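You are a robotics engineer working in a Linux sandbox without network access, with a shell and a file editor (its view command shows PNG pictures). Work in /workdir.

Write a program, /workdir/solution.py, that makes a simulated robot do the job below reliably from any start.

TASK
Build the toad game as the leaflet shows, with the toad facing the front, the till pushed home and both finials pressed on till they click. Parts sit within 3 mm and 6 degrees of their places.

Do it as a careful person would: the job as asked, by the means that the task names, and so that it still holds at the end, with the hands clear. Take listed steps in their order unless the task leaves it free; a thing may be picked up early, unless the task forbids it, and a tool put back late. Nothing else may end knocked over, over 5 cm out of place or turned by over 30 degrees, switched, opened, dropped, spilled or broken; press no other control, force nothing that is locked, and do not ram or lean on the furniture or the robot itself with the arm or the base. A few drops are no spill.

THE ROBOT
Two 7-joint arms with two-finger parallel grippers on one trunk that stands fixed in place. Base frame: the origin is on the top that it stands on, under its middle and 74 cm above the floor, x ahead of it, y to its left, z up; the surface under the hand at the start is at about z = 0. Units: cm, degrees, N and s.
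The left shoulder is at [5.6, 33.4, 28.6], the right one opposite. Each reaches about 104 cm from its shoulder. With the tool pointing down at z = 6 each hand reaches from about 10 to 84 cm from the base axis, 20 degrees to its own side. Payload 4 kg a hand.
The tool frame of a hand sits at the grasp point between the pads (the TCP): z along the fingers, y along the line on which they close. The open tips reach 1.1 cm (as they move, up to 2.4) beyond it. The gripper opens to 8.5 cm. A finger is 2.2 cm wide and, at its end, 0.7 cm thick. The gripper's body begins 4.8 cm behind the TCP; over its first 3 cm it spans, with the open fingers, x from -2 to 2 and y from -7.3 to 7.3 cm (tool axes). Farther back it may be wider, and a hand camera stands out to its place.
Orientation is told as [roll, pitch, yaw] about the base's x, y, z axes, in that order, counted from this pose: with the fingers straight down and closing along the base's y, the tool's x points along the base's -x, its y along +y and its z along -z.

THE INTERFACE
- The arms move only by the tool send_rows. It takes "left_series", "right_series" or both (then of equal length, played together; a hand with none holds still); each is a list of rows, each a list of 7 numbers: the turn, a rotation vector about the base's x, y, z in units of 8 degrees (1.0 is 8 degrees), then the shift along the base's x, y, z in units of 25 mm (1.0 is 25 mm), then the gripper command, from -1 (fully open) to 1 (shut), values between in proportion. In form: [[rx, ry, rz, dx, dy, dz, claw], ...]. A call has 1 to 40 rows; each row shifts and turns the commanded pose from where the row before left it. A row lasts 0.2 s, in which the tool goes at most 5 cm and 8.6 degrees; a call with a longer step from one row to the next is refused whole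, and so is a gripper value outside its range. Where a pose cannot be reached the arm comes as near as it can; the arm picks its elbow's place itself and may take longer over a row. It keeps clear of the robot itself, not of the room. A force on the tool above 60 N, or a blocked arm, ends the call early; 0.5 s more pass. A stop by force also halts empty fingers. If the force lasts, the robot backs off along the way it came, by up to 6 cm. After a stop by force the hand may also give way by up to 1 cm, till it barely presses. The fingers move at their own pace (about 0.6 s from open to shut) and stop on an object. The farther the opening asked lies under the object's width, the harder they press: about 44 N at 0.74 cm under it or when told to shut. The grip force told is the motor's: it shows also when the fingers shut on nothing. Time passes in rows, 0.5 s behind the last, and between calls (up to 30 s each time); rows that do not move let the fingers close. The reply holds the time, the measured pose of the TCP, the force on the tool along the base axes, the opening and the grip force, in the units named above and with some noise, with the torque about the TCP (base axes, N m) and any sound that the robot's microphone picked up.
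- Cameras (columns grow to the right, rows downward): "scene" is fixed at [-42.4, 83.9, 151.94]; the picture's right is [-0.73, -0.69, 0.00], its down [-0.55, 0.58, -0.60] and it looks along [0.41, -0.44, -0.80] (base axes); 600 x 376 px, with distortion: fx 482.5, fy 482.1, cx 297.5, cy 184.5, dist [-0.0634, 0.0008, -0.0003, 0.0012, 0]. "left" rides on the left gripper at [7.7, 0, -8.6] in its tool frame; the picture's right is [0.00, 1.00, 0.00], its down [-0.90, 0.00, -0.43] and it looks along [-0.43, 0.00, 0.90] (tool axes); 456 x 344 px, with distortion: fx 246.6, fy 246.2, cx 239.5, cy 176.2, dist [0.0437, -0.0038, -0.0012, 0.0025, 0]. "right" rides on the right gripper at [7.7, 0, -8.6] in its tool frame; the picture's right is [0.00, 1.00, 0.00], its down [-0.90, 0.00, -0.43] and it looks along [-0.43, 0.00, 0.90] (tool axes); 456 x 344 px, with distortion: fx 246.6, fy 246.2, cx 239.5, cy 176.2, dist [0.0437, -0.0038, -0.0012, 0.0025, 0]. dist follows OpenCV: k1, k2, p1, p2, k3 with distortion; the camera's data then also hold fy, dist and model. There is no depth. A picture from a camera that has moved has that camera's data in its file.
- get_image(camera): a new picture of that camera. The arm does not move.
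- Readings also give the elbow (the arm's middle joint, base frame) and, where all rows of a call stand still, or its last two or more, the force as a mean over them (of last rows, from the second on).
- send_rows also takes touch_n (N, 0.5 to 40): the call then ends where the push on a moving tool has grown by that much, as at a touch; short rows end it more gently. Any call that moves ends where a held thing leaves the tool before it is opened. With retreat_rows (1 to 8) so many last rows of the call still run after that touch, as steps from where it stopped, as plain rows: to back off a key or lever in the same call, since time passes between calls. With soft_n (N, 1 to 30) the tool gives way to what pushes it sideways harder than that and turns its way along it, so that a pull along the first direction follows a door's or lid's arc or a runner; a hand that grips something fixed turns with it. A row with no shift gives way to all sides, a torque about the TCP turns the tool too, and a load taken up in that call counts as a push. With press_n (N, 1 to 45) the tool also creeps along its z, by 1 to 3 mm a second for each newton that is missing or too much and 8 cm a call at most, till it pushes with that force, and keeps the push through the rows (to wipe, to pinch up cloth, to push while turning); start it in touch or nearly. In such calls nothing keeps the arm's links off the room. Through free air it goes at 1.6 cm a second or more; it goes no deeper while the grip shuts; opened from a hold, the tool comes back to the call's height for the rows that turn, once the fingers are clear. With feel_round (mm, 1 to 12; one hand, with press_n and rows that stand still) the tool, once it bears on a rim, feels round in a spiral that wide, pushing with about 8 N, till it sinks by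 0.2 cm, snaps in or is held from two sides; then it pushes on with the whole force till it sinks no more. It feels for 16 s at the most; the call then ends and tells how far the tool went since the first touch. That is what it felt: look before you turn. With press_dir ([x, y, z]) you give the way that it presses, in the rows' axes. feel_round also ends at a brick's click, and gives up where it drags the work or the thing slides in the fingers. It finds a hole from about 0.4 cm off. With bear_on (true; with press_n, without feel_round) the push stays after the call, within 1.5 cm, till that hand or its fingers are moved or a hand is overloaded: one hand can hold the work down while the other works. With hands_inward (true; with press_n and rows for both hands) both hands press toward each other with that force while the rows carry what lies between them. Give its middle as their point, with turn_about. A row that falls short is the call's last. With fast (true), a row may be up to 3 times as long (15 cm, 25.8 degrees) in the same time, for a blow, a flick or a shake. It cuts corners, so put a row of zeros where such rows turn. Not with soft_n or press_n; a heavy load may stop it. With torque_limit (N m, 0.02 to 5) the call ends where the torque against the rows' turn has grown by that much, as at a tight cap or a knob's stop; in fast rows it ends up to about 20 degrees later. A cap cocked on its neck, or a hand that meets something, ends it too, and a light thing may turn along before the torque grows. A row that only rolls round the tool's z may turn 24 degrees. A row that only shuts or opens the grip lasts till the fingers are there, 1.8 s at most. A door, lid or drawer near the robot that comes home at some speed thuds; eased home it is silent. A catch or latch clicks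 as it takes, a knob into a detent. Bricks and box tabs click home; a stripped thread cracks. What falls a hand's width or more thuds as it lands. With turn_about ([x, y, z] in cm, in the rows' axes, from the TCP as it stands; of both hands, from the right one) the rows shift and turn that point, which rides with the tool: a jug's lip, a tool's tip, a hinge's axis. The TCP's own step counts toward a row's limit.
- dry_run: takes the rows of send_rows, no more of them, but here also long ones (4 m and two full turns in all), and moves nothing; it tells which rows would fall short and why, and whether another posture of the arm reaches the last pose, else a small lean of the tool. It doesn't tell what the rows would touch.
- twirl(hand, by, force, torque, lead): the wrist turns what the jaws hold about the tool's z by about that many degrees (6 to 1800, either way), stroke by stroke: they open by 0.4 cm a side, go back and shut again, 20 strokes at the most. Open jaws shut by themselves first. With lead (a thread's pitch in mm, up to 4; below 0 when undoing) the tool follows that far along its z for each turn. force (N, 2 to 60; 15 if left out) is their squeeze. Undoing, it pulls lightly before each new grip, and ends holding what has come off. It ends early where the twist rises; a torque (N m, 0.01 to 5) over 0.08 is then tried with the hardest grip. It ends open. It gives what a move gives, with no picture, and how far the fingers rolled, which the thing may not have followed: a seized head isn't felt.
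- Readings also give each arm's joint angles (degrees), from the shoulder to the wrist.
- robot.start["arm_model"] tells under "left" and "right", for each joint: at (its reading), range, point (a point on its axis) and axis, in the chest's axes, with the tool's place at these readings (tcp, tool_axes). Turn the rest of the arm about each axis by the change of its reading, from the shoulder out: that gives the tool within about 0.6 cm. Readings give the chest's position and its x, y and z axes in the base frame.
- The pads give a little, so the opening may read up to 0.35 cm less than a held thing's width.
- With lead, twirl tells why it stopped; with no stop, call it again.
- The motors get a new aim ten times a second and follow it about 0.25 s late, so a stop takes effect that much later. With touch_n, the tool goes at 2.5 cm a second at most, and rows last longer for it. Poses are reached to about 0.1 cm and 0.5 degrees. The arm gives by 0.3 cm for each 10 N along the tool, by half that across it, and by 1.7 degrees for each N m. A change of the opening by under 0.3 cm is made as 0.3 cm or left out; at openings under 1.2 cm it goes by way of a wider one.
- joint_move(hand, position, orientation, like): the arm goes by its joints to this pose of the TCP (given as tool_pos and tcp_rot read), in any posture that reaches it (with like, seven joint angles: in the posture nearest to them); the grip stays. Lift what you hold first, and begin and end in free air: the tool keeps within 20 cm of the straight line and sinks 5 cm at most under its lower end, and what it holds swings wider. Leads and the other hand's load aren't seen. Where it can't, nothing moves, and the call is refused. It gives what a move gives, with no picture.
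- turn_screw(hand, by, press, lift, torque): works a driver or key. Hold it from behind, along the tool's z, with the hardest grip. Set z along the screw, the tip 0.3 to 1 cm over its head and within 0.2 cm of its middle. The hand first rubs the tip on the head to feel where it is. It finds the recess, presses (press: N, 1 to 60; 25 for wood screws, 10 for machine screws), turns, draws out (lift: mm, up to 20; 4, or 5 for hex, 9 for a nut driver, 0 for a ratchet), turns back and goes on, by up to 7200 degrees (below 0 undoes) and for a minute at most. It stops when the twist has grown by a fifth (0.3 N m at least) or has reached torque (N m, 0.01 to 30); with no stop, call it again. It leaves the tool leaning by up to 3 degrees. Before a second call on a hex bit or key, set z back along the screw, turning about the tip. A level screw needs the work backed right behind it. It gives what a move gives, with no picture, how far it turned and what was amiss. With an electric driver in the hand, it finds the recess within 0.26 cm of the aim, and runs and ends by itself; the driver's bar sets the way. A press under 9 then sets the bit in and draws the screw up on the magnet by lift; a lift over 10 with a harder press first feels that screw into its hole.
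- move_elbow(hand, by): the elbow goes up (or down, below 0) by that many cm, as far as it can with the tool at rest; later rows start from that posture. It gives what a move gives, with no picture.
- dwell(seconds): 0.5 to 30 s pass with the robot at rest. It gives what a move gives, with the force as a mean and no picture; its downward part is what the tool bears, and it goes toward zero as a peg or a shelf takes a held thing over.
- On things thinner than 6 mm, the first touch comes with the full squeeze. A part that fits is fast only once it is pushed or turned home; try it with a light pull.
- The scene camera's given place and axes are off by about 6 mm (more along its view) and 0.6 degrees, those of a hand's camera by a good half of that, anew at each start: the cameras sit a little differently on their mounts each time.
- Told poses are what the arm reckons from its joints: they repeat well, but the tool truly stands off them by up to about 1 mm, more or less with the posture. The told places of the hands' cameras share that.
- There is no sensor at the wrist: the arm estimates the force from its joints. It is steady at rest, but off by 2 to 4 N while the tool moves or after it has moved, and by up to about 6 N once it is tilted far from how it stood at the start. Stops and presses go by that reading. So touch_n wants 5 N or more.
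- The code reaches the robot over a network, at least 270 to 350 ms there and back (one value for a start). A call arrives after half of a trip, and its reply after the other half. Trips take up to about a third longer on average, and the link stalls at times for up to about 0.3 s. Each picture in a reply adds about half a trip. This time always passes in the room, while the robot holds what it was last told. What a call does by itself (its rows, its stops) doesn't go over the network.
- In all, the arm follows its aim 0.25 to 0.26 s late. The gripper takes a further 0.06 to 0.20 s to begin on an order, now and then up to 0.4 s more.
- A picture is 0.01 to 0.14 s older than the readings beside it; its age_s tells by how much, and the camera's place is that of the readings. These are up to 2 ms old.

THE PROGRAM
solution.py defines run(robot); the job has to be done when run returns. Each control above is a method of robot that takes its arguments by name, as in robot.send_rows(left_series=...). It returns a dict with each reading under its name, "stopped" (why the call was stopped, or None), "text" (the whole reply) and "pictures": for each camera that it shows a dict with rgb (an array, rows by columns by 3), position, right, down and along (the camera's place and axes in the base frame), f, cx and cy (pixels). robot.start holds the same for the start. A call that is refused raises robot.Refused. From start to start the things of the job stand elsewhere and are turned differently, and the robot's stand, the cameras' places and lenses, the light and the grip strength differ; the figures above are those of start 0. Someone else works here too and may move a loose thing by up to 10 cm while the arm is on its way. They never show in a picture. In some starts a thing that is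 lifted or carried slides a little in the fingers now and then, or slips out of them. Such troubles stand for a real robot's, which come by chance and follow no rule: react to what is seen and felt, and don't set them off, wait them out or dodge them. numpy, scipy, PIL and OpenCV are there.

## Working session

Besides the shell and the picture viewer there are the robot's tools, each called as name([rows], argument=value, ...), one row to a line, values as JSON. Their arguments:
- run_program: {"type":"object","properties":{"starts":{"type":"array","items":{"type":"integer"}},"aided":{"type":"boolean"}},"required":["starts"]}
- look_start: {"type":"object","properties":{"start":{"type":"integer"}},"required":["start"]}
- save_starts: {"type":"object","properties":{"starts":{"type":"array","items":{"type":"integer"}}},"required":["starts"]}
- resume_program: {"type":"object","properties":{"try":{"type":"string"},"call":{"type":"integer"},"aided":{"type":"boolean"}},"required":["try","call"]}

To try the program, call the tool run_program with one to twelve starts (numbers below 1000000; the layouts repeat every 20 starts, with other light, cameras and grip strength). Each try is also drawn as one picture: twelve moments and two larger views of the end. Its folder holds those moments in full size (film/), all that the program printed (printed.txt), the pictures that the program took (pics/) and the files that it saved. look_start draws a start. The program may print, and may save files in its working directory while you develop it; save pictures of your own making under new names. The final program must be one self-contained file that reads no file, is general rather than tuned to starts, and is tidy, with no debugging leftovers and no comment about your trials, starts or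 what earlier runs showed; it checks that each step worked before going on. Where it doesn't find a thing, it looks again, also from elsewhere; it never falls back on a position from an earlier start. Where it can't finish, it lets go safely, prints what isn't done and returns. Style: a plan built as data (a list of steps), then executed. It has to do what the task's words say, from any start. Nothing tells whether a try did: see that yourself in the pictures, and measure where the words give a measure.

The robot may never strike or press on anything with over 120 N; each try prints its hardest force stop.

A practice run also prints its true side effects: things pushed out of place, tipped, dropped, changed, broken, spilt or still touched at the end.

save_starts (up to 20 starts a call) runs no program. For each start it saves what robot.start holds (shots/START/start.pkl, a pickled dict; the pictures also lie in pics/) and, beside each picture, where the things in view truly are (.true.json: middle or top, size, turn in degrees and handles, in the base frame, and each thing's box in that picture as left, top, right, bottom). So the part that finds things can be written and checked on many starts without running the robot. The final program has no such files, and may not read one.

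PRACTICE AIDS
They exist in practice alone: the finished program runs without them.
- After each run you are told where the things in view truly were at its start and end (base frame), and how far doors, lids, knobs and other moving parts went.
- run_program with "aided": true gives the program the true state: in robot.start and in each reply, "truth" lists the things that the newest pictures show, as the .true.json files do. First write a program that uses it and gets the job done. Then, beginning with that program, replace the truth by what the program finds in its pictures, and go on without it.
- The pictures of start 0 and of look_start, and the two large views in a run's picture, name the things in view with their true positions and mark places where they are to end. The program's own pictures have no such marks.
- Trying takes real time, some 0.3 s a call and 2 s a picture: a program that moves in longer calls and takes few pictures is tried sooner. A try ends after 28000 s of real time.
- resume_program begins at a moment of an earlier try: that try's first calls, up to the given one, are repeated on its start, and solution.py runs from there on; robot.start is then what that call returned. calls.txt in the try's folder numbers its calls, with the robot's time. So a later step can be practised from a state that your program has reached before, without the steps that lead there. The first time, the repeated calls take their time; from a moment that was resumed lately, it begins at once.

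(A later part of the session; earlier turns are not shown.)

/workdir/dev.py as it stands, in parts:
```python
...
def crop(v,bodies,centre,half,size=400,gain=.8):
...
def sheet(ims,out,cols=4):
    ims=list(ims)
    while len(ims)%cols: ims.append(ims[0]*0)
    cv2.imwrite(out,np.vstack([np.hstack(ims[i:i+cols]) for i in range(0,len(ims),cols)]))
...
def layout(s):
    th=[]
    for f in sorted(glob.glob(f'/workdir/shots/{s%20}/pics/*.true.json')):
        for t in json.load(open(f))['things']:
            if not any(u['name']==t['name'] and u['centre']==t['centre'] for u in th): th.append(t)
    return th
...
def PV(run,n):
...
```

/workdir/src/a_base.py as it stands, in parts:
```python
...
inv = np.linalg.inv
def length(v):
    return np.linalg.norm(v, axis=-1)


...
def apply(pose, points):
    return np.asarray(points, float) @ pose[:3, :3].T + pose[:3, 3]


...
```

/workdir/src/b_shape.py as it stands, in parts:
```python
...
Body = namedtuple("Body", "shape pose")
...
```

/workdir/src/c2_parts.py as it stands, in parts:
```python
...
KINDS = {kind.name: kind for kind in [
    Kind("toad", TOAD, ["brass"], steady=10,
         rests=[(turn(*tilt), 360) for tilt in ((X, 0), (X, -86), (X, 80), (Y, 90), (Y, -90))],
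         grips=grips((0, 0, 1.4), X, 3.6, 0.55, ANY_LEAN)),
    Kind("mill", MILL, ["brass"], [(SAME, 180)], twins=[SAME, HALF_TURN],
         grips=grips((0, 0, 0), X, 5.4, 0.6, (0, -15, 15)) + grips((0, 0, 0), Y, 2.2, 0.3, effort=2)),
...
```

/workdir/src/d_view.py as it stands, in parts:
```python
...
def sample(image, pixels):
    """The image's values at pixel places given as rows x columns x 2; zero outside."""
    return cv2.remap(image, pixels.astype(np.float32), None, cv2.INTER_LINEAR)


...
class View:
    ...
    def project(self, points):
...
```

View /workdir/tmp/a.png

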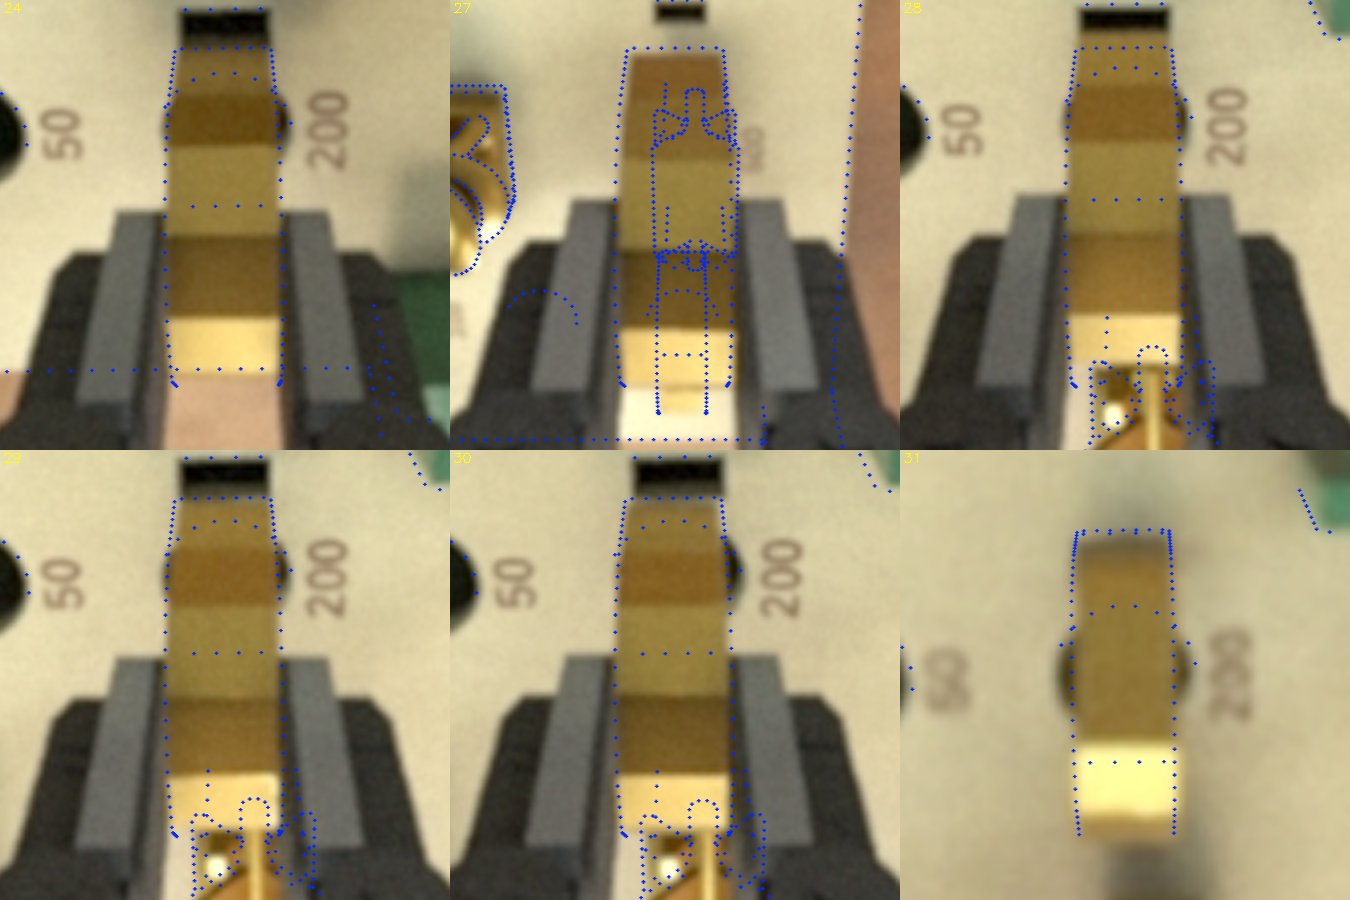

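```bash
cd /workdir && grep -m3 -i "bridge" /tmp/all.txt; python - <<'EOF'
from dev import *
print([t for t in layout(3) if 'bridge' in t['name']][0])
for run,n in ('007_start3',23),('007_start3',27):
    v=PV(run,n); k,g,w=v.d['held']; P=v.tool@inv(g)
    print(n,k,g.round(2)[:3,3], 'eye in part', apply(inv(P),v.eye).round(2))
    # brightness profile along the ray fan in the part's mid plane
    eye=apply(inv(P),v.eye); s=np.sign(eye[0])
    ang=np.arange(20,60,.05); pts=eye*(1,0,1)+10*np.c_[-s*np.sin(np.radians(ang)),0*ang,-np.cos(np.radians(ang))]
    L=sample(v.light,v.project(apply(P,pts))[None])[0]
    d=length(np.gradient(np.log(L+.01),axis=0))
    pk=[i for i in range(2,len(d)-2) if d[i]==d[max(0,i-12):i+12].max() and d[i]>.008]
    print(' seen ',[f'{ang[i]:.2f}({d[i]*100:.0f})' for i in pk])
    V=[(2.1,0),(2.1,1.7)]+[(2.1*np.cos(a),1.7+2.1*np.sin(a)) for a in np.radians([30,60,90,120,150])]
    print(' model',[f'{np.degrees(np.arctan2(abs(eye[0])-x,eye[2]-z)):.2f}' for x,z in V])
EOF
ls runs/00[3-6]*/*.pkl | wc -l; ls runs/00[3-6]*/ | head -80
```

```text
    brass bridge [36.7, -13.2, 2.7] [4.2, 1.4, 3.8] 0.0 0 
    brass bridge [36.7, -18.4, 2.7] [4.2, 1.4, 3.8] 0.0 0 
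    brass bridge [37.7, -18.1, 2.7] [4.2, 1.4, 3.8] 4.0 0 
{'name': 'brass bridge', 'centre': [36.7, -18.2, 2.7], 'size': [4.2, 1.4, 3.8], 'yaw': 0.0, 'tilt': 0, 'foot_top_z': [0.8, 4.6]}
23 bridge [-0.02  0.    4.9 ] eye in part [-7.62  0.18 13.31]
 seen  ['20.25(54)', '22.35(30)', '25.00(2)', '27.80(8)', '29.20(1)', '30.60(2)', '31.75(2)', '33.00(17)', '37.60(38)', '40.75(9)', '42.25(2)', '42.90(2)', '43.75(2)', '45.60(2)', '46.30(1)', '47.35(1)', '48.75(1)', '49.50(1)', '50.80(1)', '52.10(1)', '52.85(2)', '54.80(7)', '55.75(5)', '57.60(8)', '59.50(219)']
 model ['22.53', '25.43', '28.79', '33.86', '38.71', '41.53', '41.79']
27 bridge [0.08 0.   4.87] eye in part [ 7.68 -0.18 13.28]
 seen  ['20.50(56)', '23.25(22)', '25.70(5)', '28.25(1)', '29.40(9)', '34.60(18)', '36.30(2)', '38.70(38)', '42.40(9)', '43.45(9)', '44.95(13)', '47.00(1)', '49.10(2)', '50.05(1)', '51.00(2)', '51.70(2)', '54.35(1)', '55.60(2)', '57.55(2)', '58.35(2)', '59.50(245)']
 model ['22.80', '25.73', '29.11', '34.19', '39.02', '41.81', '42.06']
137
runs/003_start0/:
board0.pkl
board1.pkl
board2.pkl
board3.pkl
board4.pkl
board5.pkl
cab_back.pkl
cab_cl0.pkl
cab_cl1.pkl
cab_cl2.pkl
cab_cl3.pkl
cab_obl1.pkl
cab_obl2.pkl
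cab_post0.pkl
cab_post1.pkl
cab_post2.pkl
cab_post3.pkl
cab_top0.pkl
cab_top1.pkl
calls.txt
film
film.png
pics
printed.txt
rack0.pkl
rack1.pkl
rack2.pkl
rack3.pkl
rack4.pkl
solution.py

runs/004_start0/:
brass0.pkl
brass1.pkl
brass2.pkl
brass3.pkl
brass4.pkl
brass5.pkl
brass6.pkl
brass7.pkl
calls.txt
film
film.png
front0.pkl
front1.pkl
front2.pkl
grip_0_85.pkl
grip_90_0.pkl
grip_90_1.pkl
grip_90_2.5.pkl
grip_90_5.pkl
grip_90_85.pkl
grip_far0.pkl
grip_far90.pkl
pics
printed.txt
rcal0.pkl
rcal1.pkl
rcal2.pkl
rcal3.pkl
rcal4.pkl
rcal5.pkl
solution.py
till0.pkl
till1.pkl
till2.pkl
till3.pkl
till4.pkl

runs/005_start0/:
back_done.pkl
back_held0.pkl
back_hover.pkl
back_show0.pkl
bridge_done.pkl
bridge_held0.pkl
bridge_hover.pkl
calls.txt
film
```

```bash
cd /workdir && sed -n 39,400p runs/007_start1/printed.txt | grep -v "close_in\|short_by\|measure .* refine<explore\|transit<view\|LOOK .* view<" | cut -c1-330 | awk '{print}' | head -150 | cut -c1-250
```

```text
79#26 r transit<pick_up 20  [36.85 -10.84 11.94] e [0.05 0.02 0.03] 0.3 F [1 -0 0] g 8.51 q [51 25 21 115 -14 42 -19] 
79#27 LOOK 11 r pick_up<fetch 
79#27    measure toad refine<confirm [-0.05 -0.10 0.00 0.00 0.00 0.50] sd [0.02 0.01 0.00 0.00 0.00 0.57] sup 0.40
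82#28 r set_fingers<pick_up 1  [36.79 -10.93 11.97] e [0.06 0.09 -0.03] 0.1 F [1 -0 0] g 5.22 
88#32 r pick_up<fetch 10 {'touch_n': 8} [36.73 -10.97 3.91] e [0.12 0.05 0.06] 0.4 F [0 0 1] g 5.22 
90#33 r set_fingers<pick_up 1  [36.74 -10.94 3.95] e [-0.01 -0.03 -0.04] 0.1 F [0 1 1] g 3.59 
92#34 r pick_up<fetch 4  [36.74 -10.91 6.46] e [0.00 -0.03 -0.01] 0.0 F [1 -0 -4] g 3.59 
97#35 r transit<lower_in 19  [37.09 13.71 21.97] e [0.07 0.01 0.03] 0.4 F [1 -1 -3] g 3.55 q [57 38 1 69 -0 73 38] 
97#36 LOOK 12 r sight<lower_in held true-believed (tool) [-0.03 -0.03 0.48] tilt 1 yaw 4.0 vs 3.6
97#36    measure cabinet track_cabinet<sight [0.01 -0.06 0.00 0.00 0.00 -0.04] sd [0.01 0.01 0.00 0.00 0.00 0.05] sup 0.68
97#36    measure toad track_part<sight [0.21 0.05 -0.01 0.06 0.87 0.23] sd [0.01 0.01 0.02 0.23 0.38 0.31] sup 0.19
99#37 r lower_in<deliver 4  [37.14 13.43 11.27] e [-0.01 0.05 0.07] 0.3 F [2 -2 -3] g 3.55 
99#38 LOOK 13 r sight<lower_in held true-believed (tool) [-0.24 -0.04 0.45] tilt 1 yaw 4.0 vs 3.4
99#38    measure cabinet track_cabinet<sight [0.02 -0.01 0.00 0.00 0.00 0.06] sd [0.01 0.01 0.00 0.00 0.00 0.05] sup 0.65
99#38    measure toad track_part<sight [0.00 -0.02 0.00 0.11 -0.74 -0.17] sd [0.01 0.01 0.02 0.21 0.41 0.31] sup 0.20
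105#42 r lower_in<deliver 4 {'touch_n': 7} [37.13 13.43 10.12] e [0.04 0.02 -1.08] 0.6 F [1 1 -3] g 3.55 TOUCH
106#43 r lower_in<deliver 3 {'touch_n': 7} [37.16 13.43 10.12] e [0.01 0.02 -1.08] 0.5 F [0 1 -2] g 3.55 TOUCH
124#44 r lower_in<deliver 3 {'press_n': 10, 'feel_round': 3} [37.11 13.38 10.13] e [0.05 0.05 -0.01] 1.4 F [-0 2 6] g 3.55  the right tool went since the first touch: [-0.03, -0.11, 0.03]
125#45 r lower_in<deliver 3 {'touch_n': 7} [37.13 13.36 10.13] e [0.04 0.09 -1.09] 0.6 F [0 -1 -2] g 3.55 TOUCH
126#46 r lower_in<deliver 2  [37.16 13.37 11.37] e [-0.03 -0.01 -0.02] 0.1 F [-0 -0 -3] g 3.55 
127#47 r lower_in<deliver 1  [37.20 13.44 11.34] e [-0.03 0.01 0.00] 0.2 F [0 -0 -2] g 3.55 
127#48 LOOK 14 r sight<lower_in held true-believed (tool) [-0.31 -0.08 0.53] tilt 0 yaw 4.0 vs 3.7
127#48    measure cabinet track_cabinet<sight [-0.00 -0.10 0.00 0.00 0.00 0.01] sd [0.01 0.01 0.00 0.00 0.00 0.05] sup 0.65
127#48    measure toad track_part<sight [0.05 0.01 -0.01 0.14 0.90 -0.08] sd [0.01 0.01 0.03 0.23 0.38 0.32] sup 0.22
133#52 r lower_in<deliver 4 {'touch_n': 7} [37.15 13.35 10.16] e [0.01 -0.03 -1.12] 0.1 F [-0 0 -0] g 3.55 TOUCH
134#53 r lower_in<deliver 3 {'touch_n': 7} [37.15 13.35 10.16] e [0.01 -0.03 -1.12] 0.1 F [0 -0 0] g 3.55 TOUCH
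152#54 r lower_in<deliver 3 {'press_n': 10, 'feel_round': 3} [37.14 13.30 10.23] e [0.01 0.05 -0.07] 1.6 F [-2 4 5] g 3.55  the right tool went since the first touch: [-0.04, -0.06, 0.07]
153#55 r lower_in<deliver 3 {'touch_n': 7} [37.13 13.26 10.22] e [0.03 0.06 -1.18] 0.3 F [-1 3 -1] g 3.55 TOUCH
154#56 r lower_in<deliver 2  [37.23 12.96 11.34] e [-0.10 0.30 -0.00] 0.9 F [-1 1 -4] g 3.55 
155#57 r lower_in<deliver 1  [37.19 13.31 11.29] e [-0.03 0.01 0.05] 0.5 F [-0 0 -4] g 3.55 
155#58 LOOK 15 r sight<lower_in held true-believed (tool) [-0.28 -0.08 0.83] tilt 13 yaw 3.0 vs 3.3
155#58    measure cabinet track_cabinet<sight [-0.00 0.02 0.00 0.00 0.00 0.23] sd [0.01 0.01 0.00 0.00 0.00 0.05] sup 0.65
155#58    measure toad track_part<sight [0.04 0.09 0.02 -0.15 -0.92 0.49] sd [0.02 0.01 0.02 0.22 0.52 0.46] sup 0.14
161#62 r lower_in<deliver 4 {'touch_n': 7} [37.06 13.21 10.58] e [0.01 0.04 -1.52] 0.1 F [1 -1 -1] g 3.55 TOUCH
174#63 r lower_in<deliver 3 {'press_n': 10, 'feel_round': 3} [37.02 13.12 10.24] e [0.04 0.09 0.34] 0.7 F [0 1 -1] g 3.55  the right tool went since the first touch: [-0.02, -0.12, -0.38] stopped in row 3 (right hand): it sank and bears again, or is 
175#64 r lower_in<deliver 3 {'touch_n': 7} [37.03 13.10 10.23] e [0.04 0.15 -1.17] 0.3 F [-0 0 -2] g 3.55 TOUCH
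176#65 r lower_in<deliver 2  [36.99 13.13 11.28] e [0.04 -0.03 0.08] 0.1 F [-0 1 -3] g 3.55 
184#66 r transit<set_down 30  [40.23 -35.59 22.02] e [-0.10 -0.12 -0.02] 0.2 F [1 0 -2] g 3.55 q [33 13 45 113 -11 58 -72] 
186#67 r transit<set_down 5  [40.12 -35.75 5.27] e [0.01 0.04 -0.01] 0.1 F [-0 1 -2] g 3.55 q [17 33 30 126 -33 29 -51] 
188#68 r set_down<deliver 8 {'touch_n': 7} [40.19 -35.72 3.83] e [-0.06 0.01 -1.37] 0.1 F [-0 2 -1] g 3.55 TOUCH
189#69 r set_fingers<release 1  [40.20 -35.72 3.85] e [-0.01 0.00 -0.02] 0.0 F [-0 1 2] g 5.25 
191#70 r set_down<deliver 5  [40.18 -35.72 10.85] e [0.02 0.00 0.00] 0.1 F [0 1 -0] g 5.25 
200#74    gone till False [0.37 0.59] (0.1s)
200#74    find_parts back wall[34.1 39.4 5.0]/0 side wall[34.0 33.9 4.6]/0 side wall[34.0 28.3 4.6]/0 till[29.2 -17.4 2.3]/0 mill[43.1 -10.4 1.9]/0 bridge[38.2 -23.2 2.7]/0 finial[44.6 -23.4 2.4]/0 finial[44.2 -18.9 2.4]/0 bridge[37.9 -18.0 2.7]/0 to
209#75 r transit<pick_up 33  [40.32 -35.98 11.10] e [-0.09 -0.09 0.07] 0.5 F [1 0 0] g 8.51 q [32 28 51 123 -33 42 -52] 
209#76 LOOK 18 r pick_up<fetch 
209#76    measure toad refine<confirm [-0.02 0.06 0.00 0.00 0.00 1.59] sd [0.01 0.02 0.00 0.00 0.00 0.54] sup 0.32
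211#77 r set_fingers<pick_up 1  [40.33 -35.98 11.11] e [-0.01 0.00 -0.01] 0.1 F [1 0 1] g 5.25 
218#81 r pick_up<fetch 10 {'touch_n': 8} [40.20 -36.01 3.11] e [0.02 -0.00 0.06] 0.1 F [-1 -1 3] g 5.25 
219#82 r set_fingers<pick_up 1  [40.21 -36.00 3.14] e [-0.01 -0.01 -0.03] 0.0 F [-1 -1 3] g 3.59 
221#83 r pick_up<fetch 4  [40.19 -36.04 5.70] e [0.02 0.04 -0.06] 0.0 F [-0 -0 -4] g 3.59 
228#84 r transit<lower_in 31  [37.23 13.70 21.93] e [-0.07 -0.04 0.07] 0.3 F [2 -1 -4] g 3.59 q [60 38 7 68 -5 74 41] 
228#85 LOOK 19 r sight<lower_in held true-believed (tool) [0.04 -0.10 -0.00] tilt 0 yaw 4.0 vs 3.7
228#85    measure cabinet track_cabinet<sight [0.00 0.01 0.00 0.00 0.00 -0.03] sd [0.01 0.01 0.00 0.00 0.00 0.05] sup 0.70
228#85    measure toad track_part<sight [0.07 0.14 -0.01 0.10 0.05 -0.24] sd [0.01 0.01 0.02 0.24 0.36 0.34] sup 0.22
230#86 r lower_in<deliver 4  [37.07 13.68 11.34] e [-0.04 -0.08 -0.01] 0.4 F [-0 -0 -2] g 3.55 
230#87 LOOK 20 r sight<lower_in held true-believed (tool) [-0.02 -0.22 0.63] tilt 3 yaw 4.0 vs 4.0
230#87    measure cabinet track_cabinet<sight [0.01 -0.04 0.00 0.00 0.00 0.02] sd [0.01 0.01 0.00 0.00 0.00 0.05] sup 0.63
230#87    measure toad track_part<sight [-0.07 0.02 -0.03 -0.05 1.64 0.01] sd [0.02 0.01 0.03 0.22 0.49 0.44] sup 0.15
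236#91 r lower_in<deliver 5 {'touch_n': 7} [37.03 13.60 10.53] e [-0.01 0.08 -1.53] 0.3 F [0 -0 -2] g 3.59 TOUCH
237#92 r lower_in<deliver 4 {'touch_n': 7} [37.03 13.60 10.53] e [-0.01 0.08 -1.53] 0.3 F [0 -0 -3] g 3.59 TOUCH
249#93 r lower_in<deliver 3 {'press_n': 10, 'feel_round': 3} [37.17 13.46 10.10] e [-0.14 0.14 0.43] 1.2 F [1 -1 -2] g 3.55  the right tool went since the first touch: [0.12, -0.12, -0.43] stopped in row 3 (right hand): it sank and bears again, or is
250#94 r lower_in<deliver 3 {'touch_n': 7} [37.13 13.50 10.08] e [-0.11 0.18 -1.08] 0.6 F [1 1 -1] g 3.55 TOUCH
252#95 r lower_in<deliver 2  [37.18 13.50 11.33] e [-0.05 0.00 -0.03] 0.1 F [0 -0 -3] g 3.55 
253#96 r lower_in<deliver 1  [36.98 13.66 11.20] e [0.04 0.02 0.10] 0.6 F [0 -1 -3] g 3.55 
253#97 LOOK 21 r sight<lower_in held true-believed (tool) [0.05 -0.22 0.54] tilt 1 yaw 3.0 vs 3.5
253#97    measure cabinet track_cabinet<sight [0.01 -0.03 0.00 0.00 0.00 -0.02] sd [0.01 0.01 0.00 0.00 0.00 0.06] sup 0.66
253#97    measure toad track_part<sight [-0.04 0.00 0.01 0.09 -0.26 -0.19] sd [0.02 0.01 0.02 0.21 0.49 0.39] sup 0.14
258#101 r lower_in<deliver 5 {'touch_n': 7} [37.04 13.57 10.60] e [-0.01 0.12 -1.59] 0.4 F [0 -1 -3] g 3.55 TOUCH
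276#102 r lower_in<deliver 3 {'press_n': 10, 'feel_round': 3} [37.09 13.08 10.18] e [-0.05 0.49 0.42] 2.0 F [2 0 6] g 3.55  the right tool went since the first touch: [0.04, -0.41, 0.08]
277#103 r lower_in<deliver 4 {'touch_n': 7} [37.08 13.06 10.19] e [-0.05 0.63 -1.18] 1.4 F [2 -0 -1] g 3.55 TOUCH
278#104 r lower_in<deliver 2  [37.14 13.10 11.32] e [-0.06 -0.04 -0.01] 0.0 F [2 -0 -3] g 3.55 
280#105 r lower_in<deliver 1  [36.99 13.63 11.21] e [0.04 0.06 0.10] 0.2 F [2 -0 -3] g 3.55 
280#106 LOOK 22 r sight<lower_in held true-believed (tool) [0.12 -0.13 0.62] tilt 1 yaw 5.0 vs 3.7
280#106    measure cabinet track_cabinet<sight [0.04 -0.28 0.00 0.00 0.00 -0.34] sd [0.01 0.01 0.00 0.00 0.00 0.05] sup 0.57
280#106    measure toad track_part<sight [0.03 0.03 0.00 0.35 0.11 -0.39] sd [0.03 0.01 0.02 0.22 0.55 0.43] sup 0.13
285#110 r lower_in<deliver 5 {'touch_n': 7} [37.05 13.19 10.55] e [-0.01 0.19 -1.54] 0.1 F [2 -0 -2] g 3.59 TOUCH
302#111 r lower_in<deliver 3 {'press_n': 10, 'feel_round': 3} [37.16 13.25 10.52] e [-0.11 -0.06 0.03] 1.1 F [-1 -2 6] g 3.59  the right tool went since the first touch: [0.14, -0.06, -0.03]
304#112 r lower_in<deliver 4 {'touch_n': 7} [37.16 13.24 10.52] e [-0.12 0.14 -1.51] 0.9 F [0 1 -2] g 3.59 TOUCH
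305#113 r lower_in<deliver 1  [37.35 13.20 11.29] e [-0.19 0.04 0.02] 0.8 F [2 0 -2] g 3.59 
311#114 r transit<set_down 24  [40.15 -36.10 22.02] e [0.12 0.12 -0.02] 0.3 F [2 -1 -3] g 3.59 q [30 14 44 112 -11 60 -27] 
313#115 r transit<set_down 5  [40.28 -35.96 5.16] e [-0.01 -0.02 0.05] 0.2 F [0 -0 -2] g 3.59 q [17 34 31 124 -33 32 -7] 
315#116 r set_down<deliver 7 {'touch_n': 7} [40.26 -35.98 4.04] e [0.01 -0.00 -1.63] 0.2 F [-0 0 -2] g 3.55 TOUCH
316#117 r set_fingers<release 1  [40.20 -35.93 4.03] e [0.06 -0.05 0.01] 0.0 F [-0 0 1] g 5.22 
318#118 r set_down<deliver 5  [40.20 -35.92 11.09] e [0.00 -0.01 -0.06] 0.1 F [0 0 -1] g 5.22 
326#122    gone till False [0.37 0.58] (0.1s)
326#122    find_parts back wall[34.1 39.4 5.0]/0 side wall[34.0 33.9 4.6]/0 side wall[34.0 28.3 4.6]/0 till[29.2 -17.4 2.3]/0 mill[43.1 -10.4 1.9]/0 bridge[38.2 -23.2 2.7]/0 finial[44.6 -23.4 2.4]/0 finial[44.2 -18.9 2.4]/0 bridge[37.9 -18.0 2.7]/0 t
333#123 r transit<pick_up 27  [40.59 -35.98 11.19] e [-0.09 0.03 -0.02] 0.4 F [0 0 0] g 8.47 q [32 29 51 122 -33 44 -8] 
333#124 LOOK 25 r pick_up<fetch 
333#124    measure toad refine<confirm [-0.14 -0.12 0.00 0.00 0.00 -1.73] sd [0.01 0.01 0.00 0.00 0.00 0.62] sup 0.33
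336#125 r set_fingers<pick_up 1  [40.62 -35.97 11.23] e [-0.03 -0.01 -0.04] 0.2 F [0 0 0] g 5.22 
342#129 r pick_up<fetch 10 {'touch_n': 8} [40.36 -36.10 3.08] e [0.00 0.03 0.09] 0.3 F [0 -1 0] g 5.22 
344#130 r set_fingers<pick_up 1  [40.34 -36.06 3.08] e [0.02 -0.04 0.00] 0.1 F [0 -0 -0] g 3.59 
346#131 r pick_up<fetch 4  [40.32 -36.10 5.66] e [0.02 0.04 -0.08] 0.1 F [-0 -1 3] g 2.63 
352#132 r transit<lower_in 26  [37.32 13.33 21.85] e [-0.07 -0.02 0.15] 0.2 F [2 -2 -4] g 2.63 q [66 38 18 69 -12 74 46] 
352#133 LOOK 26 r sight<lower_in held true-believed (tool) [0.02 -0.01 2.55] tilt 1 yaw -2.0 vs 3.4
352#133    measure cabinet track_cabinet<sight [-0.00 0.01 0.00 0.00 0.00 0.02] sd [0.01 0.01 0.00 0.00 0.00 0.05] sup 0.67
352#133    measure toad track_part<sight [0.04 0.11 -0.00 0.13 0.83 -0.12] sd [0.03 0.01 0.03 0.24 0.54 0.48] sup 0.07
354#134 r lower_in<deliver 4  [37.32 13.49 12.53] e [-0.19 -0.19 -1.25] 0.9 F [0 -3 16] g 2.63 
toad: the right hand didn't get where it was sent
357#135 r transit<lower_in 7  [36.98 13.09 20.86] e [0.15 0.21 1.14] 0.6 F [1 0 -4] g 2.63 q [66 39 18 70 -11 74 45] 
359#136 r transit<lower_in 4  [36.93 13.01 33.92] e [0.05 0.08 0.08] 0.1 F [2 2 -3] g 2.63 q [64 36 17 50 -9 96 43] 
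361#137 JOINT_MOVE right [37 13 34] [42 41 -28 68 19 76 24]
363#138 r transit<lower_in 4  [37.12 13.35 21.62] e [0.01 -0.05 -0.04] 0.4 F [2 0 -3] g 2.63 q [51 38 -10 69 7 74 32] 
363#139 LOOK 27 r sight<lower_in held true-believed (tool) [0.11 -0.09 2.46] tilt 2 yaw -1.0 vs 3.6
363#139    measure cabinet track_cabinet<sight [-0.04 0.02 0.00 0.00 0.00 0.00] sd [0.01 0.01 0.00 0.00 0.00 0.05] sup 0.66
363#139    measure toad track_part<sight [0.02 0.02 -0.01 0.11 1.01 -0.13] sd [0.03 0.01 0.02 0.23 0.53 0.48] sup 0.09
365#140 r lower_in<deliver 3  [37.23 13.51 12.48] e [-0.16 -0.18 -1.21] 0.3 F [-1 -5 19] g 2.66 
toad: the right hand didn't get where it was sent
367#141 r transit<lower_in 7  [36.99 13.15 20.78] e [0.08 0.18 1.22] 0.3 F [0 -1 -3] g 2.66 q [51 40 -10 68 8 74 32] 
369#142 r transit<lower_in 4  [36.91 13.15 33.94] e [0.08 0.00 0.06] 0.1 F [1 -1 -2] g 2.66 q [52 37 -11 49 8 96 33] 
370#143 JOINT_MOVE right [37 13 34] [43 42 -28 67 20 77 24]
372#144 r transit<lower_in 4  [37.08 13.27 21.66] e [-0.01 0.06 -0.09] 0.3 F [0 0 -1] g 2.66 q [51 39 -11 68 8 75 32] 
372#145 LOOK 28 r sight<lower_in held true-believed (tool) [0.01 -0.10 2.37] tilt 3 yaw 0.0 vs 3.7
372#145    measure cabinet track_cabinet<sight [-0.01 0.01 0.00 0.00 0.00 0.00] sd [0.01 0.01 0.00 0.00 0.00 0.05] sup 0.69
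372#145    measure toad track_part<sight [0.06 -0.04 0.01 0.10 -0.83 -0.26] sd [0.03 0.01 0.03 0.24 0.50 0.48] sup 0.10
374#146 r lower_in<deliver 3  [37.16 13.13 11.96] e [-0.06 0.13 -0.68] 0.4 F [-4 -6 13] g 2.66 
toad: the right hand didn't get where it was sent
376#147 r transit<lower_in 7  [37.03 13.40 21.30] e [0.07 -0.14 0.70] 0.4 F [0 -1 -3] g 2.66 q [51 39 -10 69 7 73 32] 
378#148 r transit<lower_in 4  [36.98 13.43 33.93] e [0.05 -0.03 0.07] 0.2 F [2 1 -3] g 2.66 q [52 37 -11 50 7 95 33] 
379#149 JOINT_MOVE right [37 13 34] [42 41 -28 68 20 76 24]
380#150 r transit<lower_in 4  [37.16 13.27 21.55] e [-0.06 -0.01 0.03] 0.3 F [1 0 -3] g 2.66 q [51 39 -11 68 8 74 32] 
380#151 LOOK 29 r sight<lower_in held true-believed (tool) [0.13 -0.12 2.14] tilt 12 yaw 3.0 vs 3.9
380#151    measure cabinet track_cabinet<sight [-0.02 -0.02 0.00 0.00 0.00 -0.01] sd [0.01 0.01 0.00 0.00 0.00 0.05] sup 0.68
380#151    measure toad track_part<sight [-0.15 0.01 0.01 0.27 -1.38 -0.50] sd [0.03 0.01 0.02 0.22 0.51 0.49] sup 0.11
382#152 r lower_in<deliver 3  [37.16 13.40 11.98] e [-0.10 -0.06 -0.69] 0.5 F [-1 -4 11] g 2.66 
toad: the right hand didn't get where it was sent
385#153 r transit<lower_in 7  [37.00 13.34 21.32] e [0.06 0.00 0.68] 0.5 F [1 -2 -4] g 2.66 q [51 38 -10 70 7 72 31] 
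387#154 r transit<lower_in 4  [36.94 13.30 33.94] e [0.06 0.04 0.06] 0.2 F [0 -0 -3] g 2.66 q [52 36 -10 51 7 93 32] 
388#155 JOINT_MOVE right [37 13 34] [42 40 -28 70 19 74 23]
390#156 r transit<lower_in 4  [37.16 13.32 21.45] e [-0.10 0.02 0.14] 0.3 F [-1 -1 -4] g 2.66 q [50 38 -11 70 7 72 32] 
390#157 LOOK 30 r sight<lower_in held true-believed (tool) [0.21 -0.12 2.12] tilt 14 yaw 3.0 vs 3.9
390#157    measure cabinet track_cabinet<sight [-0.00 -0.00 0.00 0.00 0.00 0.00] sd [0.01 0.01 0.00 0.00 0.00 0.05] sup 0.67
390#157    measure toad track_part<sight [-0.11 0.05 0.02 0.30 -2.41 -0.37] sd [0.03 0.01 0.03 0.22 0.46 0.52] sup 0.09
392#158 r lower_in<deliver 3  [37.07 13.34 11.93] e [-0.08 0.03 -0.62] 0.4 F [-1 -6 10] g 2.74 
toad: the right hand didn't get where it was sent
394#159 r transit<lower_in 7  [36.79 13.43 21.46] e [0.20 -0.06 0.54] 0.3 F [1 -1 -3] g 2.66 q [50 36 -11 73 6 68 32] 
396#160 r transit<lower_in 4  [36.78 13.40 33.93] e [0.01 0.03 0.07] 0.1 F [1 -0 -3] g 2.66 q [50 34 -11 55 5 89 32] 
397#161 JOINT_MOVE right [37 13 34] [41 39 -28 73 18 70 24]
398#162 r transit<lower_in 4  [37.00 13.30 21.68] e [-0.01 0.07 -0.07] 0.4 F [0 0 -2] g 2.66 q [50 36 -10 74 5 68 33] 
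398#163 LOOK 31 r sight<lower_in held true-believed (tool) [0.28 -0.24 2.09] tilt 15 yaw 2.0 vs 3.8
398#163    measure cabinet track_cabinet<sight [0.00 0.01 0.00 0.00 0.00 -0.00] sd [0.01 0.01 0.00 0.00 0.00 0.05] sup 0.73
398#163    measure toad track_part<sight [-0.14 0.16 0.01 -0.07 -0.77 -0.49] sd [0.03 0.01 0.03 0.22 0.66 0.46] sup 0.09
400#164 r lower_in<deliver 3  [37.02 13.80 12.35] e [-0.19 -0.31 -1.02] 0.4 F [2 -1 14] g 2.77 
toad: the right hand didn't get where it was sent
403#165 r transit<lower_in 7  [36.65 13.12 20.96] e [0.18 0.37 1.04] 0.4 F [-1 -1 -1] g 2.77 q [49 36 -11 75 5 66 32] 
404#166 r transit<lower_in 4  [36.62 13.15 34.00] e [0.03 -0.03 0.00] 0.1 F [1 1 -4] g 2.77 q [50 33 -11 56 5 88 32] 
406#167 JOINT_MOVE right [37 13 34] [40 38 -28 73 17 69 23]
407#168 r transit<lower_in 4  [36.84 13.52 21.63] e [-0.01 -0.03 -0.00] 0.4 F [1 -1 -2] g 2.77 q [50 36 -10 74 5 68 32] 
407#169 LOOK 32 r sight<lower_in held true-believed (tool) [0.23 -0.37 2.11] tilt 8 yaw -3.0 vs 3.3
```

```bash
cd /workdir && grep -n "held true" runs/007_start3/printed.txt | head -6 | cut -c1-150; cat > t8.py <<'EOF'
from dev import *
ims=[]
for run,n in [('007_start1',i) for i in (12,13,19,20,21,26)]+[('007_start3',i) for i in (15,16,19,20)]:
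    v=PV(run,n)
    if not v.d['held']: continue
    k,g,w=v.d['held']; P=v.tool@inv(g)
    ims.append(crop(v,[Body(KINDS[k].shape,P)],apply(P,KINDS[k].shape.middle),3.8,400))
sheet(ims,'tmp/a.png',4)
EOF
python t8.py
```

```text
75:122#50 LOOK 15 r sight<lower_in held true-believed (tool) [0.17 0.04 -0.07] tilt 0 yaw -16.0 vs -15.6
79:125#52 LOOK 16 r sight<lower_in held true-believed (tool) [0.04 -0.01 -0.06] tilt 0 yaw -15.0 vs -15.3
109:161#74 LOOK 19 r sight<lower_in held true-believed (tool) [0.06 -0.00 -0.02] tilt 45 yaw 164.0 vs -15.7
113:163#76 LOOK 20 r sight<lower_in held true-believed (tool) [0.06 0.04 -0.07] tilt 45 yaw 164.0 vs -15.8
143:200#98 LOOK 23 r sight<lower_in held true-believed (tool) [0.17 0.02 0.28] tilt 0 yaw 164.0 vs 164.4
147:202#100 LOOK 24 r sight<lower_in held true-believed (tool) [-0.02 -0.11 0.27] tilt 0 yaw 164.0 vs 164.6
```

View /workdir/tmp/a.png

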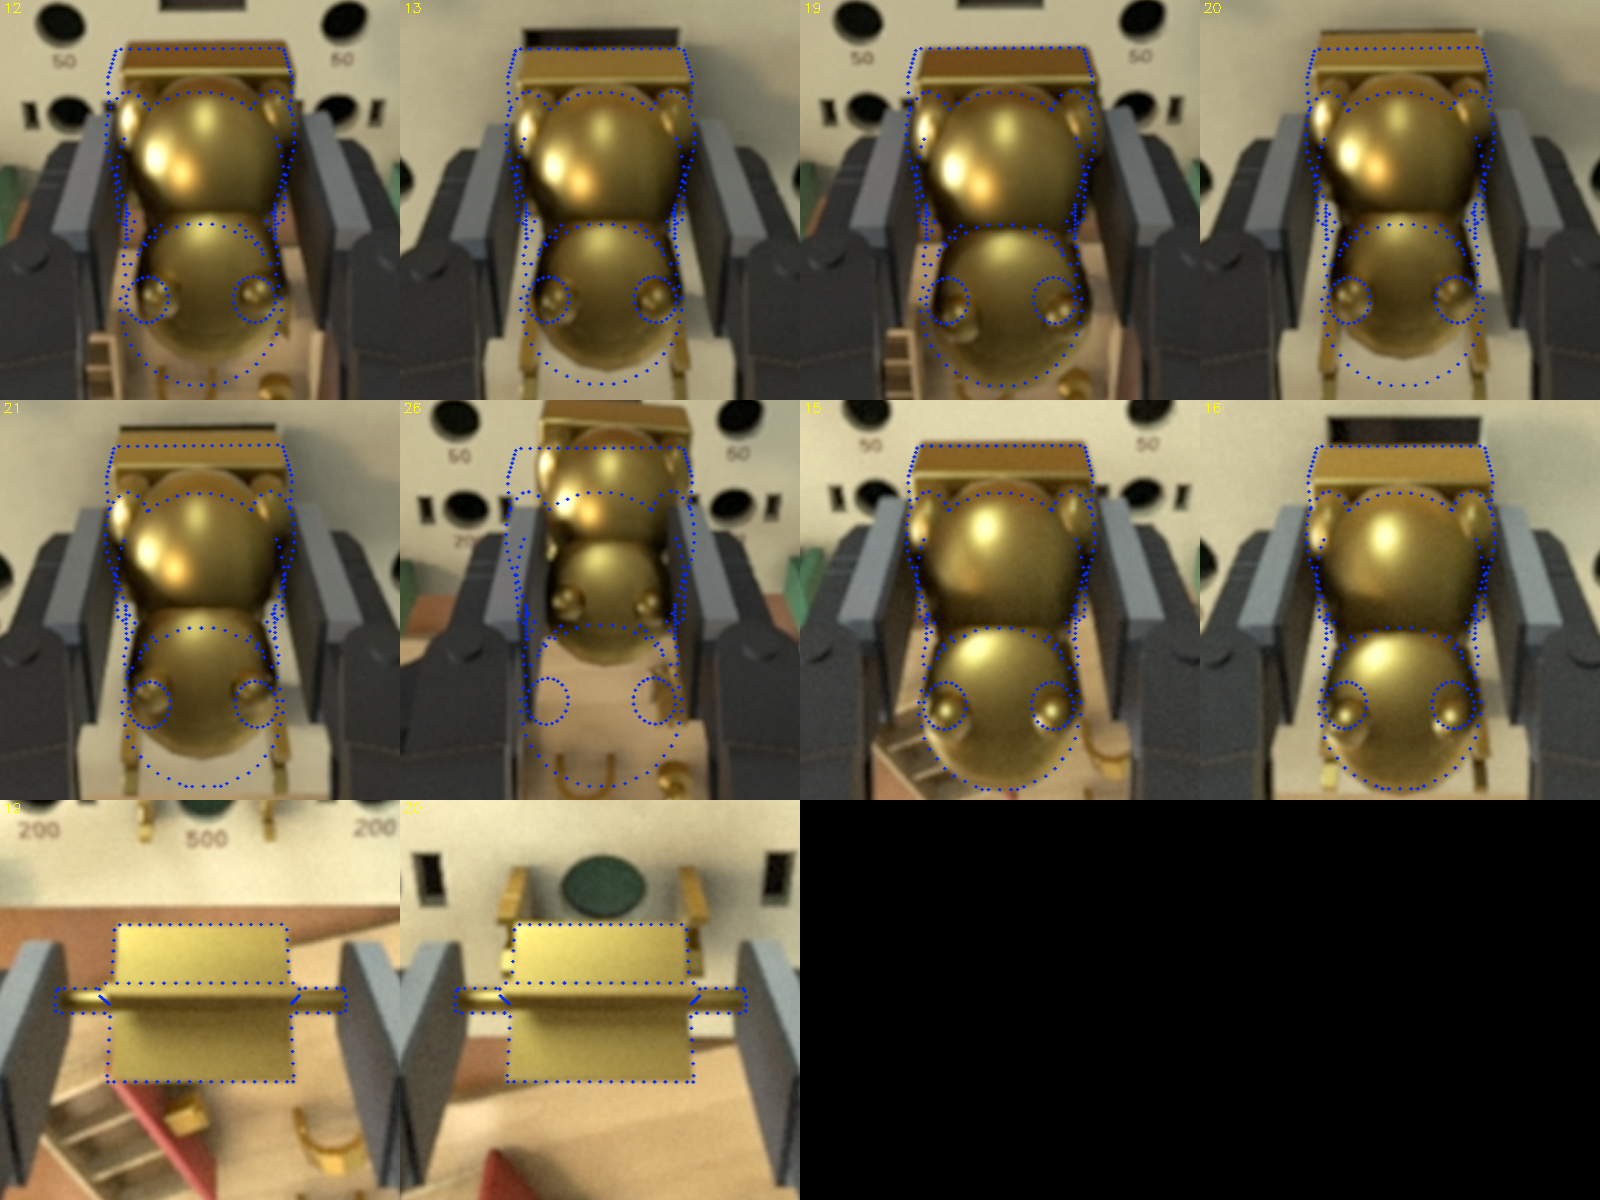

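```bash
cd /workdir && sed -n 39,62p runs/007_start3/printed.txt | cut -c1-250; grep -n "held true" runs/007_start1/printed.txt | sed -n 18,34p | cut -c1-150; grep -n "left the tool\|slipped" runs/007_start*/printed.txt | cut -c1-200
```

```text
66#25    measure till refine<explore [-0.05 -0.06 0.00 0.00 0.00 0.61] sd [0.01 0.01 0.00 0.00 0.00 0.14] sup 0.56
66#25    measure toad refine<explore [-0.00 0.03 0.00 0.00 0.00 -1.83] sd [0.01 0.01 0.00 0.00 0.00 0.56] sup 0.43
66#25    measure mill refine<explore [-0.12 -0.05 0.00 0.00 0.00 -3.94] sd [0.01 0.01 0.00 0.00 0.00 0.41] sup 0.45
66#25    measure finial refine<explore [-0.05 -0.02 0.00 0.00 0.00 -0.84] sd [0.01 0.01 0.00 0.00 0.00 4.66] sup 0.72
66#25    measure finial refine<explore [-0.11 0.01 0.00 -0.30 0.65 4.47] sd [0.02 0.01 0.05 1.35 3.77 1.23] sup 0.61
66#25    measure bridge refine<explore [0.05 0.04 0.00 0.00 0.00 -0.42] sd [0.01 0.01 0.00 0.00 0.00 0.49] sup 0.64
66#25    measure bridge refine<explore [0.06 -0.01 0.00 0.00 0.00 2.12] sd [0.02 0.01 0.00 0.00 0.00 0.35] sup 0.69
78#26 r transit<pick_up 21  [36.25 -10.93 12.04] e [-0.09 -0.05 -0.07] 0.3 F [1 0 1] g 8.51 q [52 25 21 116 -14 41 -24] 
78#27 LOOK 11 r pick_up<fetch 
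78#27    measure toad refine<confirm [0.01 -0.06 0.00 0.00 0.00 1.51] sd [0.02 0.01 0.00 0.00 0.00 0.55] sup 0.46
80#28 r set_fingers<pick_up 1  [36.20 -10.91 12.03] e [0.05 -0.02 0.01] 0.2 F [1 -0 1] g 5.25 
82#29 r close_in<pick_up 3  [36.16 -11.11 8.80] e [0.01 0.07 0.05] 0.2 F [2 1 -0] g 5.21 
83#30 r close_in<pick_up 1  [36.12 -11.00 8.83] e [0.05 -0.04 0.02] 0.2 F [2 1 -0] g 5.21 
84#31 r close_in<pick_up 1  [36.23 -11.05 8.89] e [-0.06 0.01 -0.04] 0.5 F [2 0 -0] g 5.21 
87#32 r pick_up<fetch 10 {'touch_n': 8} [36.10 -11.08 4.01] e [0.07 0.04 -0.04] 0.3 F [-0 -1 0] g 5.21 
88#33 r set_fingers<pick_up 1  [36.11 -11.06 4.01] e [-0.01 -0.02 0.00] 0.1 F [0 -0 0] g 3.6 
90#34 r pick_up<fetch 4  [36.10 -10.98 6.55] e [0.01 -0.08 -0.04] 0.0 F [2 1 -2] g 3.6 
92#35 r transit<lower_in 17  [36.14 -11.03 17.35] e [1.45 22.11 4.65] 74.7 F [2 -0 0] g 0.0 q [53 19 22 112 -9 50 -27]  stopped in row 4 (right hand): the held thing left the tool; the commanded pose is now the measured one
toad: the toad slipped out of the fingers
94#36 r transit<view 2  [36.05 -11.09 25.42] e [0.03 0.06 -0.02] 0.2 F [1 -0 -0] g 8.48 q [54 12 23 104 -5 65 -30] 
94#37 LOOK 12 r view<explore 
99#38 r transit<view 21  [36.09 -11.03 25.40] e [-0.01 -0.00 0.00] 0.5 F [0 1 -1] g 8.48 q [36 12 -0 103 0 64 114] 
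99#39 LOOK 13 r view<explore 
99#39    find_parts back wall[34.0 39.6 5.0]/0 side wall[34.0 34.1 4.6]/0 side wall[34.0 28.6 4.6]/0 till[25.8 -15.5 2.3]/0 mill[42.4 -11.0 1.9]/0 finial[42.9 -24.0 2.4]/0 finial[41.6 -18.1 1.9]/101 bridge[35.1 -25.5 2.7]/0 bridge[36.6 -18.2 2.7]/0 t
310:467#202 LOOK 38 r sight<lower_in held true-believed (tool) [0.08 -0.02 -0.03] tilt 45 yaw -177.0 vs 3.3
314:469#204 LOOK 39 r sight<lower_in held true-believed (tool) [0.09 -0.15 -0.05] tilt 45 yaw -177.0 vs 3.6
343:505#225 LOOK 42 r sight<lower_in held true-believed (tool) [0.30 -0.05 -0.09] tilt 0 yaw 3.0 vs 3.4
347:508#227 LOOK 43 r sight<lower_in held true-believed (tool) [0.20 -0.20 -0.04] tilt 0 yaw 3.0 vs 3.8
376:542#248 LOOK 46 r sight<lower_in held true-believed (tool) [0.21 -0.07 0.19] tilt 1 yaw 3.0 vs -176.7
380:544#250 LOOK 47 r sight<lower_in held true-believed (tool) [0.17 -0.13 0.18] tilt 0 yaw 4.0 vs -176.2
410:592#273 LOOK 50 l sight<lower_in held true-believed (tool) [0.15 -0.22 -0.03] tilt 0 yaw 4.0 vs 3.6
428:611#283 LOOK 51 l sight<lower_in held true-believed (tool) [0.31 -0.09 -0.27] tilt 6 yaw 3.0 vs 3.3
449:630#294 LOOK 52 l sight<lower_in held true-believed (tool) [0.40 -0.13 -0.34] tilt 4 yaw 4.0 vs 3.6
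470:651#306 LOOK 53 l sight<lower_in held true-believed (tool) [0.09 -0.17 -0.24] tilt 5 yaw 3.0 vs 3.2
488:669#316 LOOK 54 l sight<lower_in held true-believed (tool) [-0.03 -0.13 -0.60] tilt 3 yaw 4.0 vs 3.0
509:690#327 LOOK 55 l sight<lower_in held true-believed (tool) [0.11 -0.11 -0.90] tilt 11 yaw 3.0 vs 3.3
530:714#339 LOOK 56 l sight<lower_in held true-believed (tool) [0.08 -0.13 -0.44] tilt 4 yaw 3.0 vs 3.4
548:731#349 LOOK 57 l sight<lower_in held true-believed (tool) [-0.21 -0.17 -0.14] tilt 6 yaw 2.0 vs 2.6
569:753#360 LOOK 58 l sight<lower_in held true-believed (tool) [-0.34 -0.17 -0.08] tilt 11 yaw 2.0 vs 2.6
593:776#373 LOOK 59 l sight<lower_in held true-believed (tool) [-0.54 -0.10 0.04] tilt 16 yaw 3.0 vs 3.0
614:800#384 LOOK 60 l sight<lower_in held true-believed (tool) [-0.67 -0.04 -0.09] tilt 19 yaw 5.0 vs 4.8
runs/007_start1/printed.txt:288:435#186 r transit<lower_in 4  [36.64 13.56 21.68] e [-0.02 0.05 -0.05] 0.1 F [0 0 0] g 0.0 q [50 36 -11 74 6 68 30]  stopped in row 4 (right hand): the held thing left 
runs/007_start1/printed.txt:289:toad: the toad slipped out of the fingers
runs/007_start1/printed.txt:1441:1956#864 l transit<view 13  [31.97 -7.17 37.95] e [0.03 -4.83 0.05] 25.8 F [1 -1 2] g 0.0 q [57 23 0 64 0 93 -121]  heard: thud, thud stopped in row 10 (left hand): th
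runs/007_start1/printed.txt:1442:left finial: the side wall slipped out of the fingers
runs/007_start3/printed.txt:56:92#35 r transit<lower_in 17  [36.14 -11.03 17.35] e [1.45 22.11 4.65] 74.7 F [2 -0 0] g 0.0 q [53 19 22 112 -9 50 -27]  stopped in row 4 (right hand): the held thing lef
runs/007_start3/printed.txt:57:toad: the toad slipped out of the fingers
```

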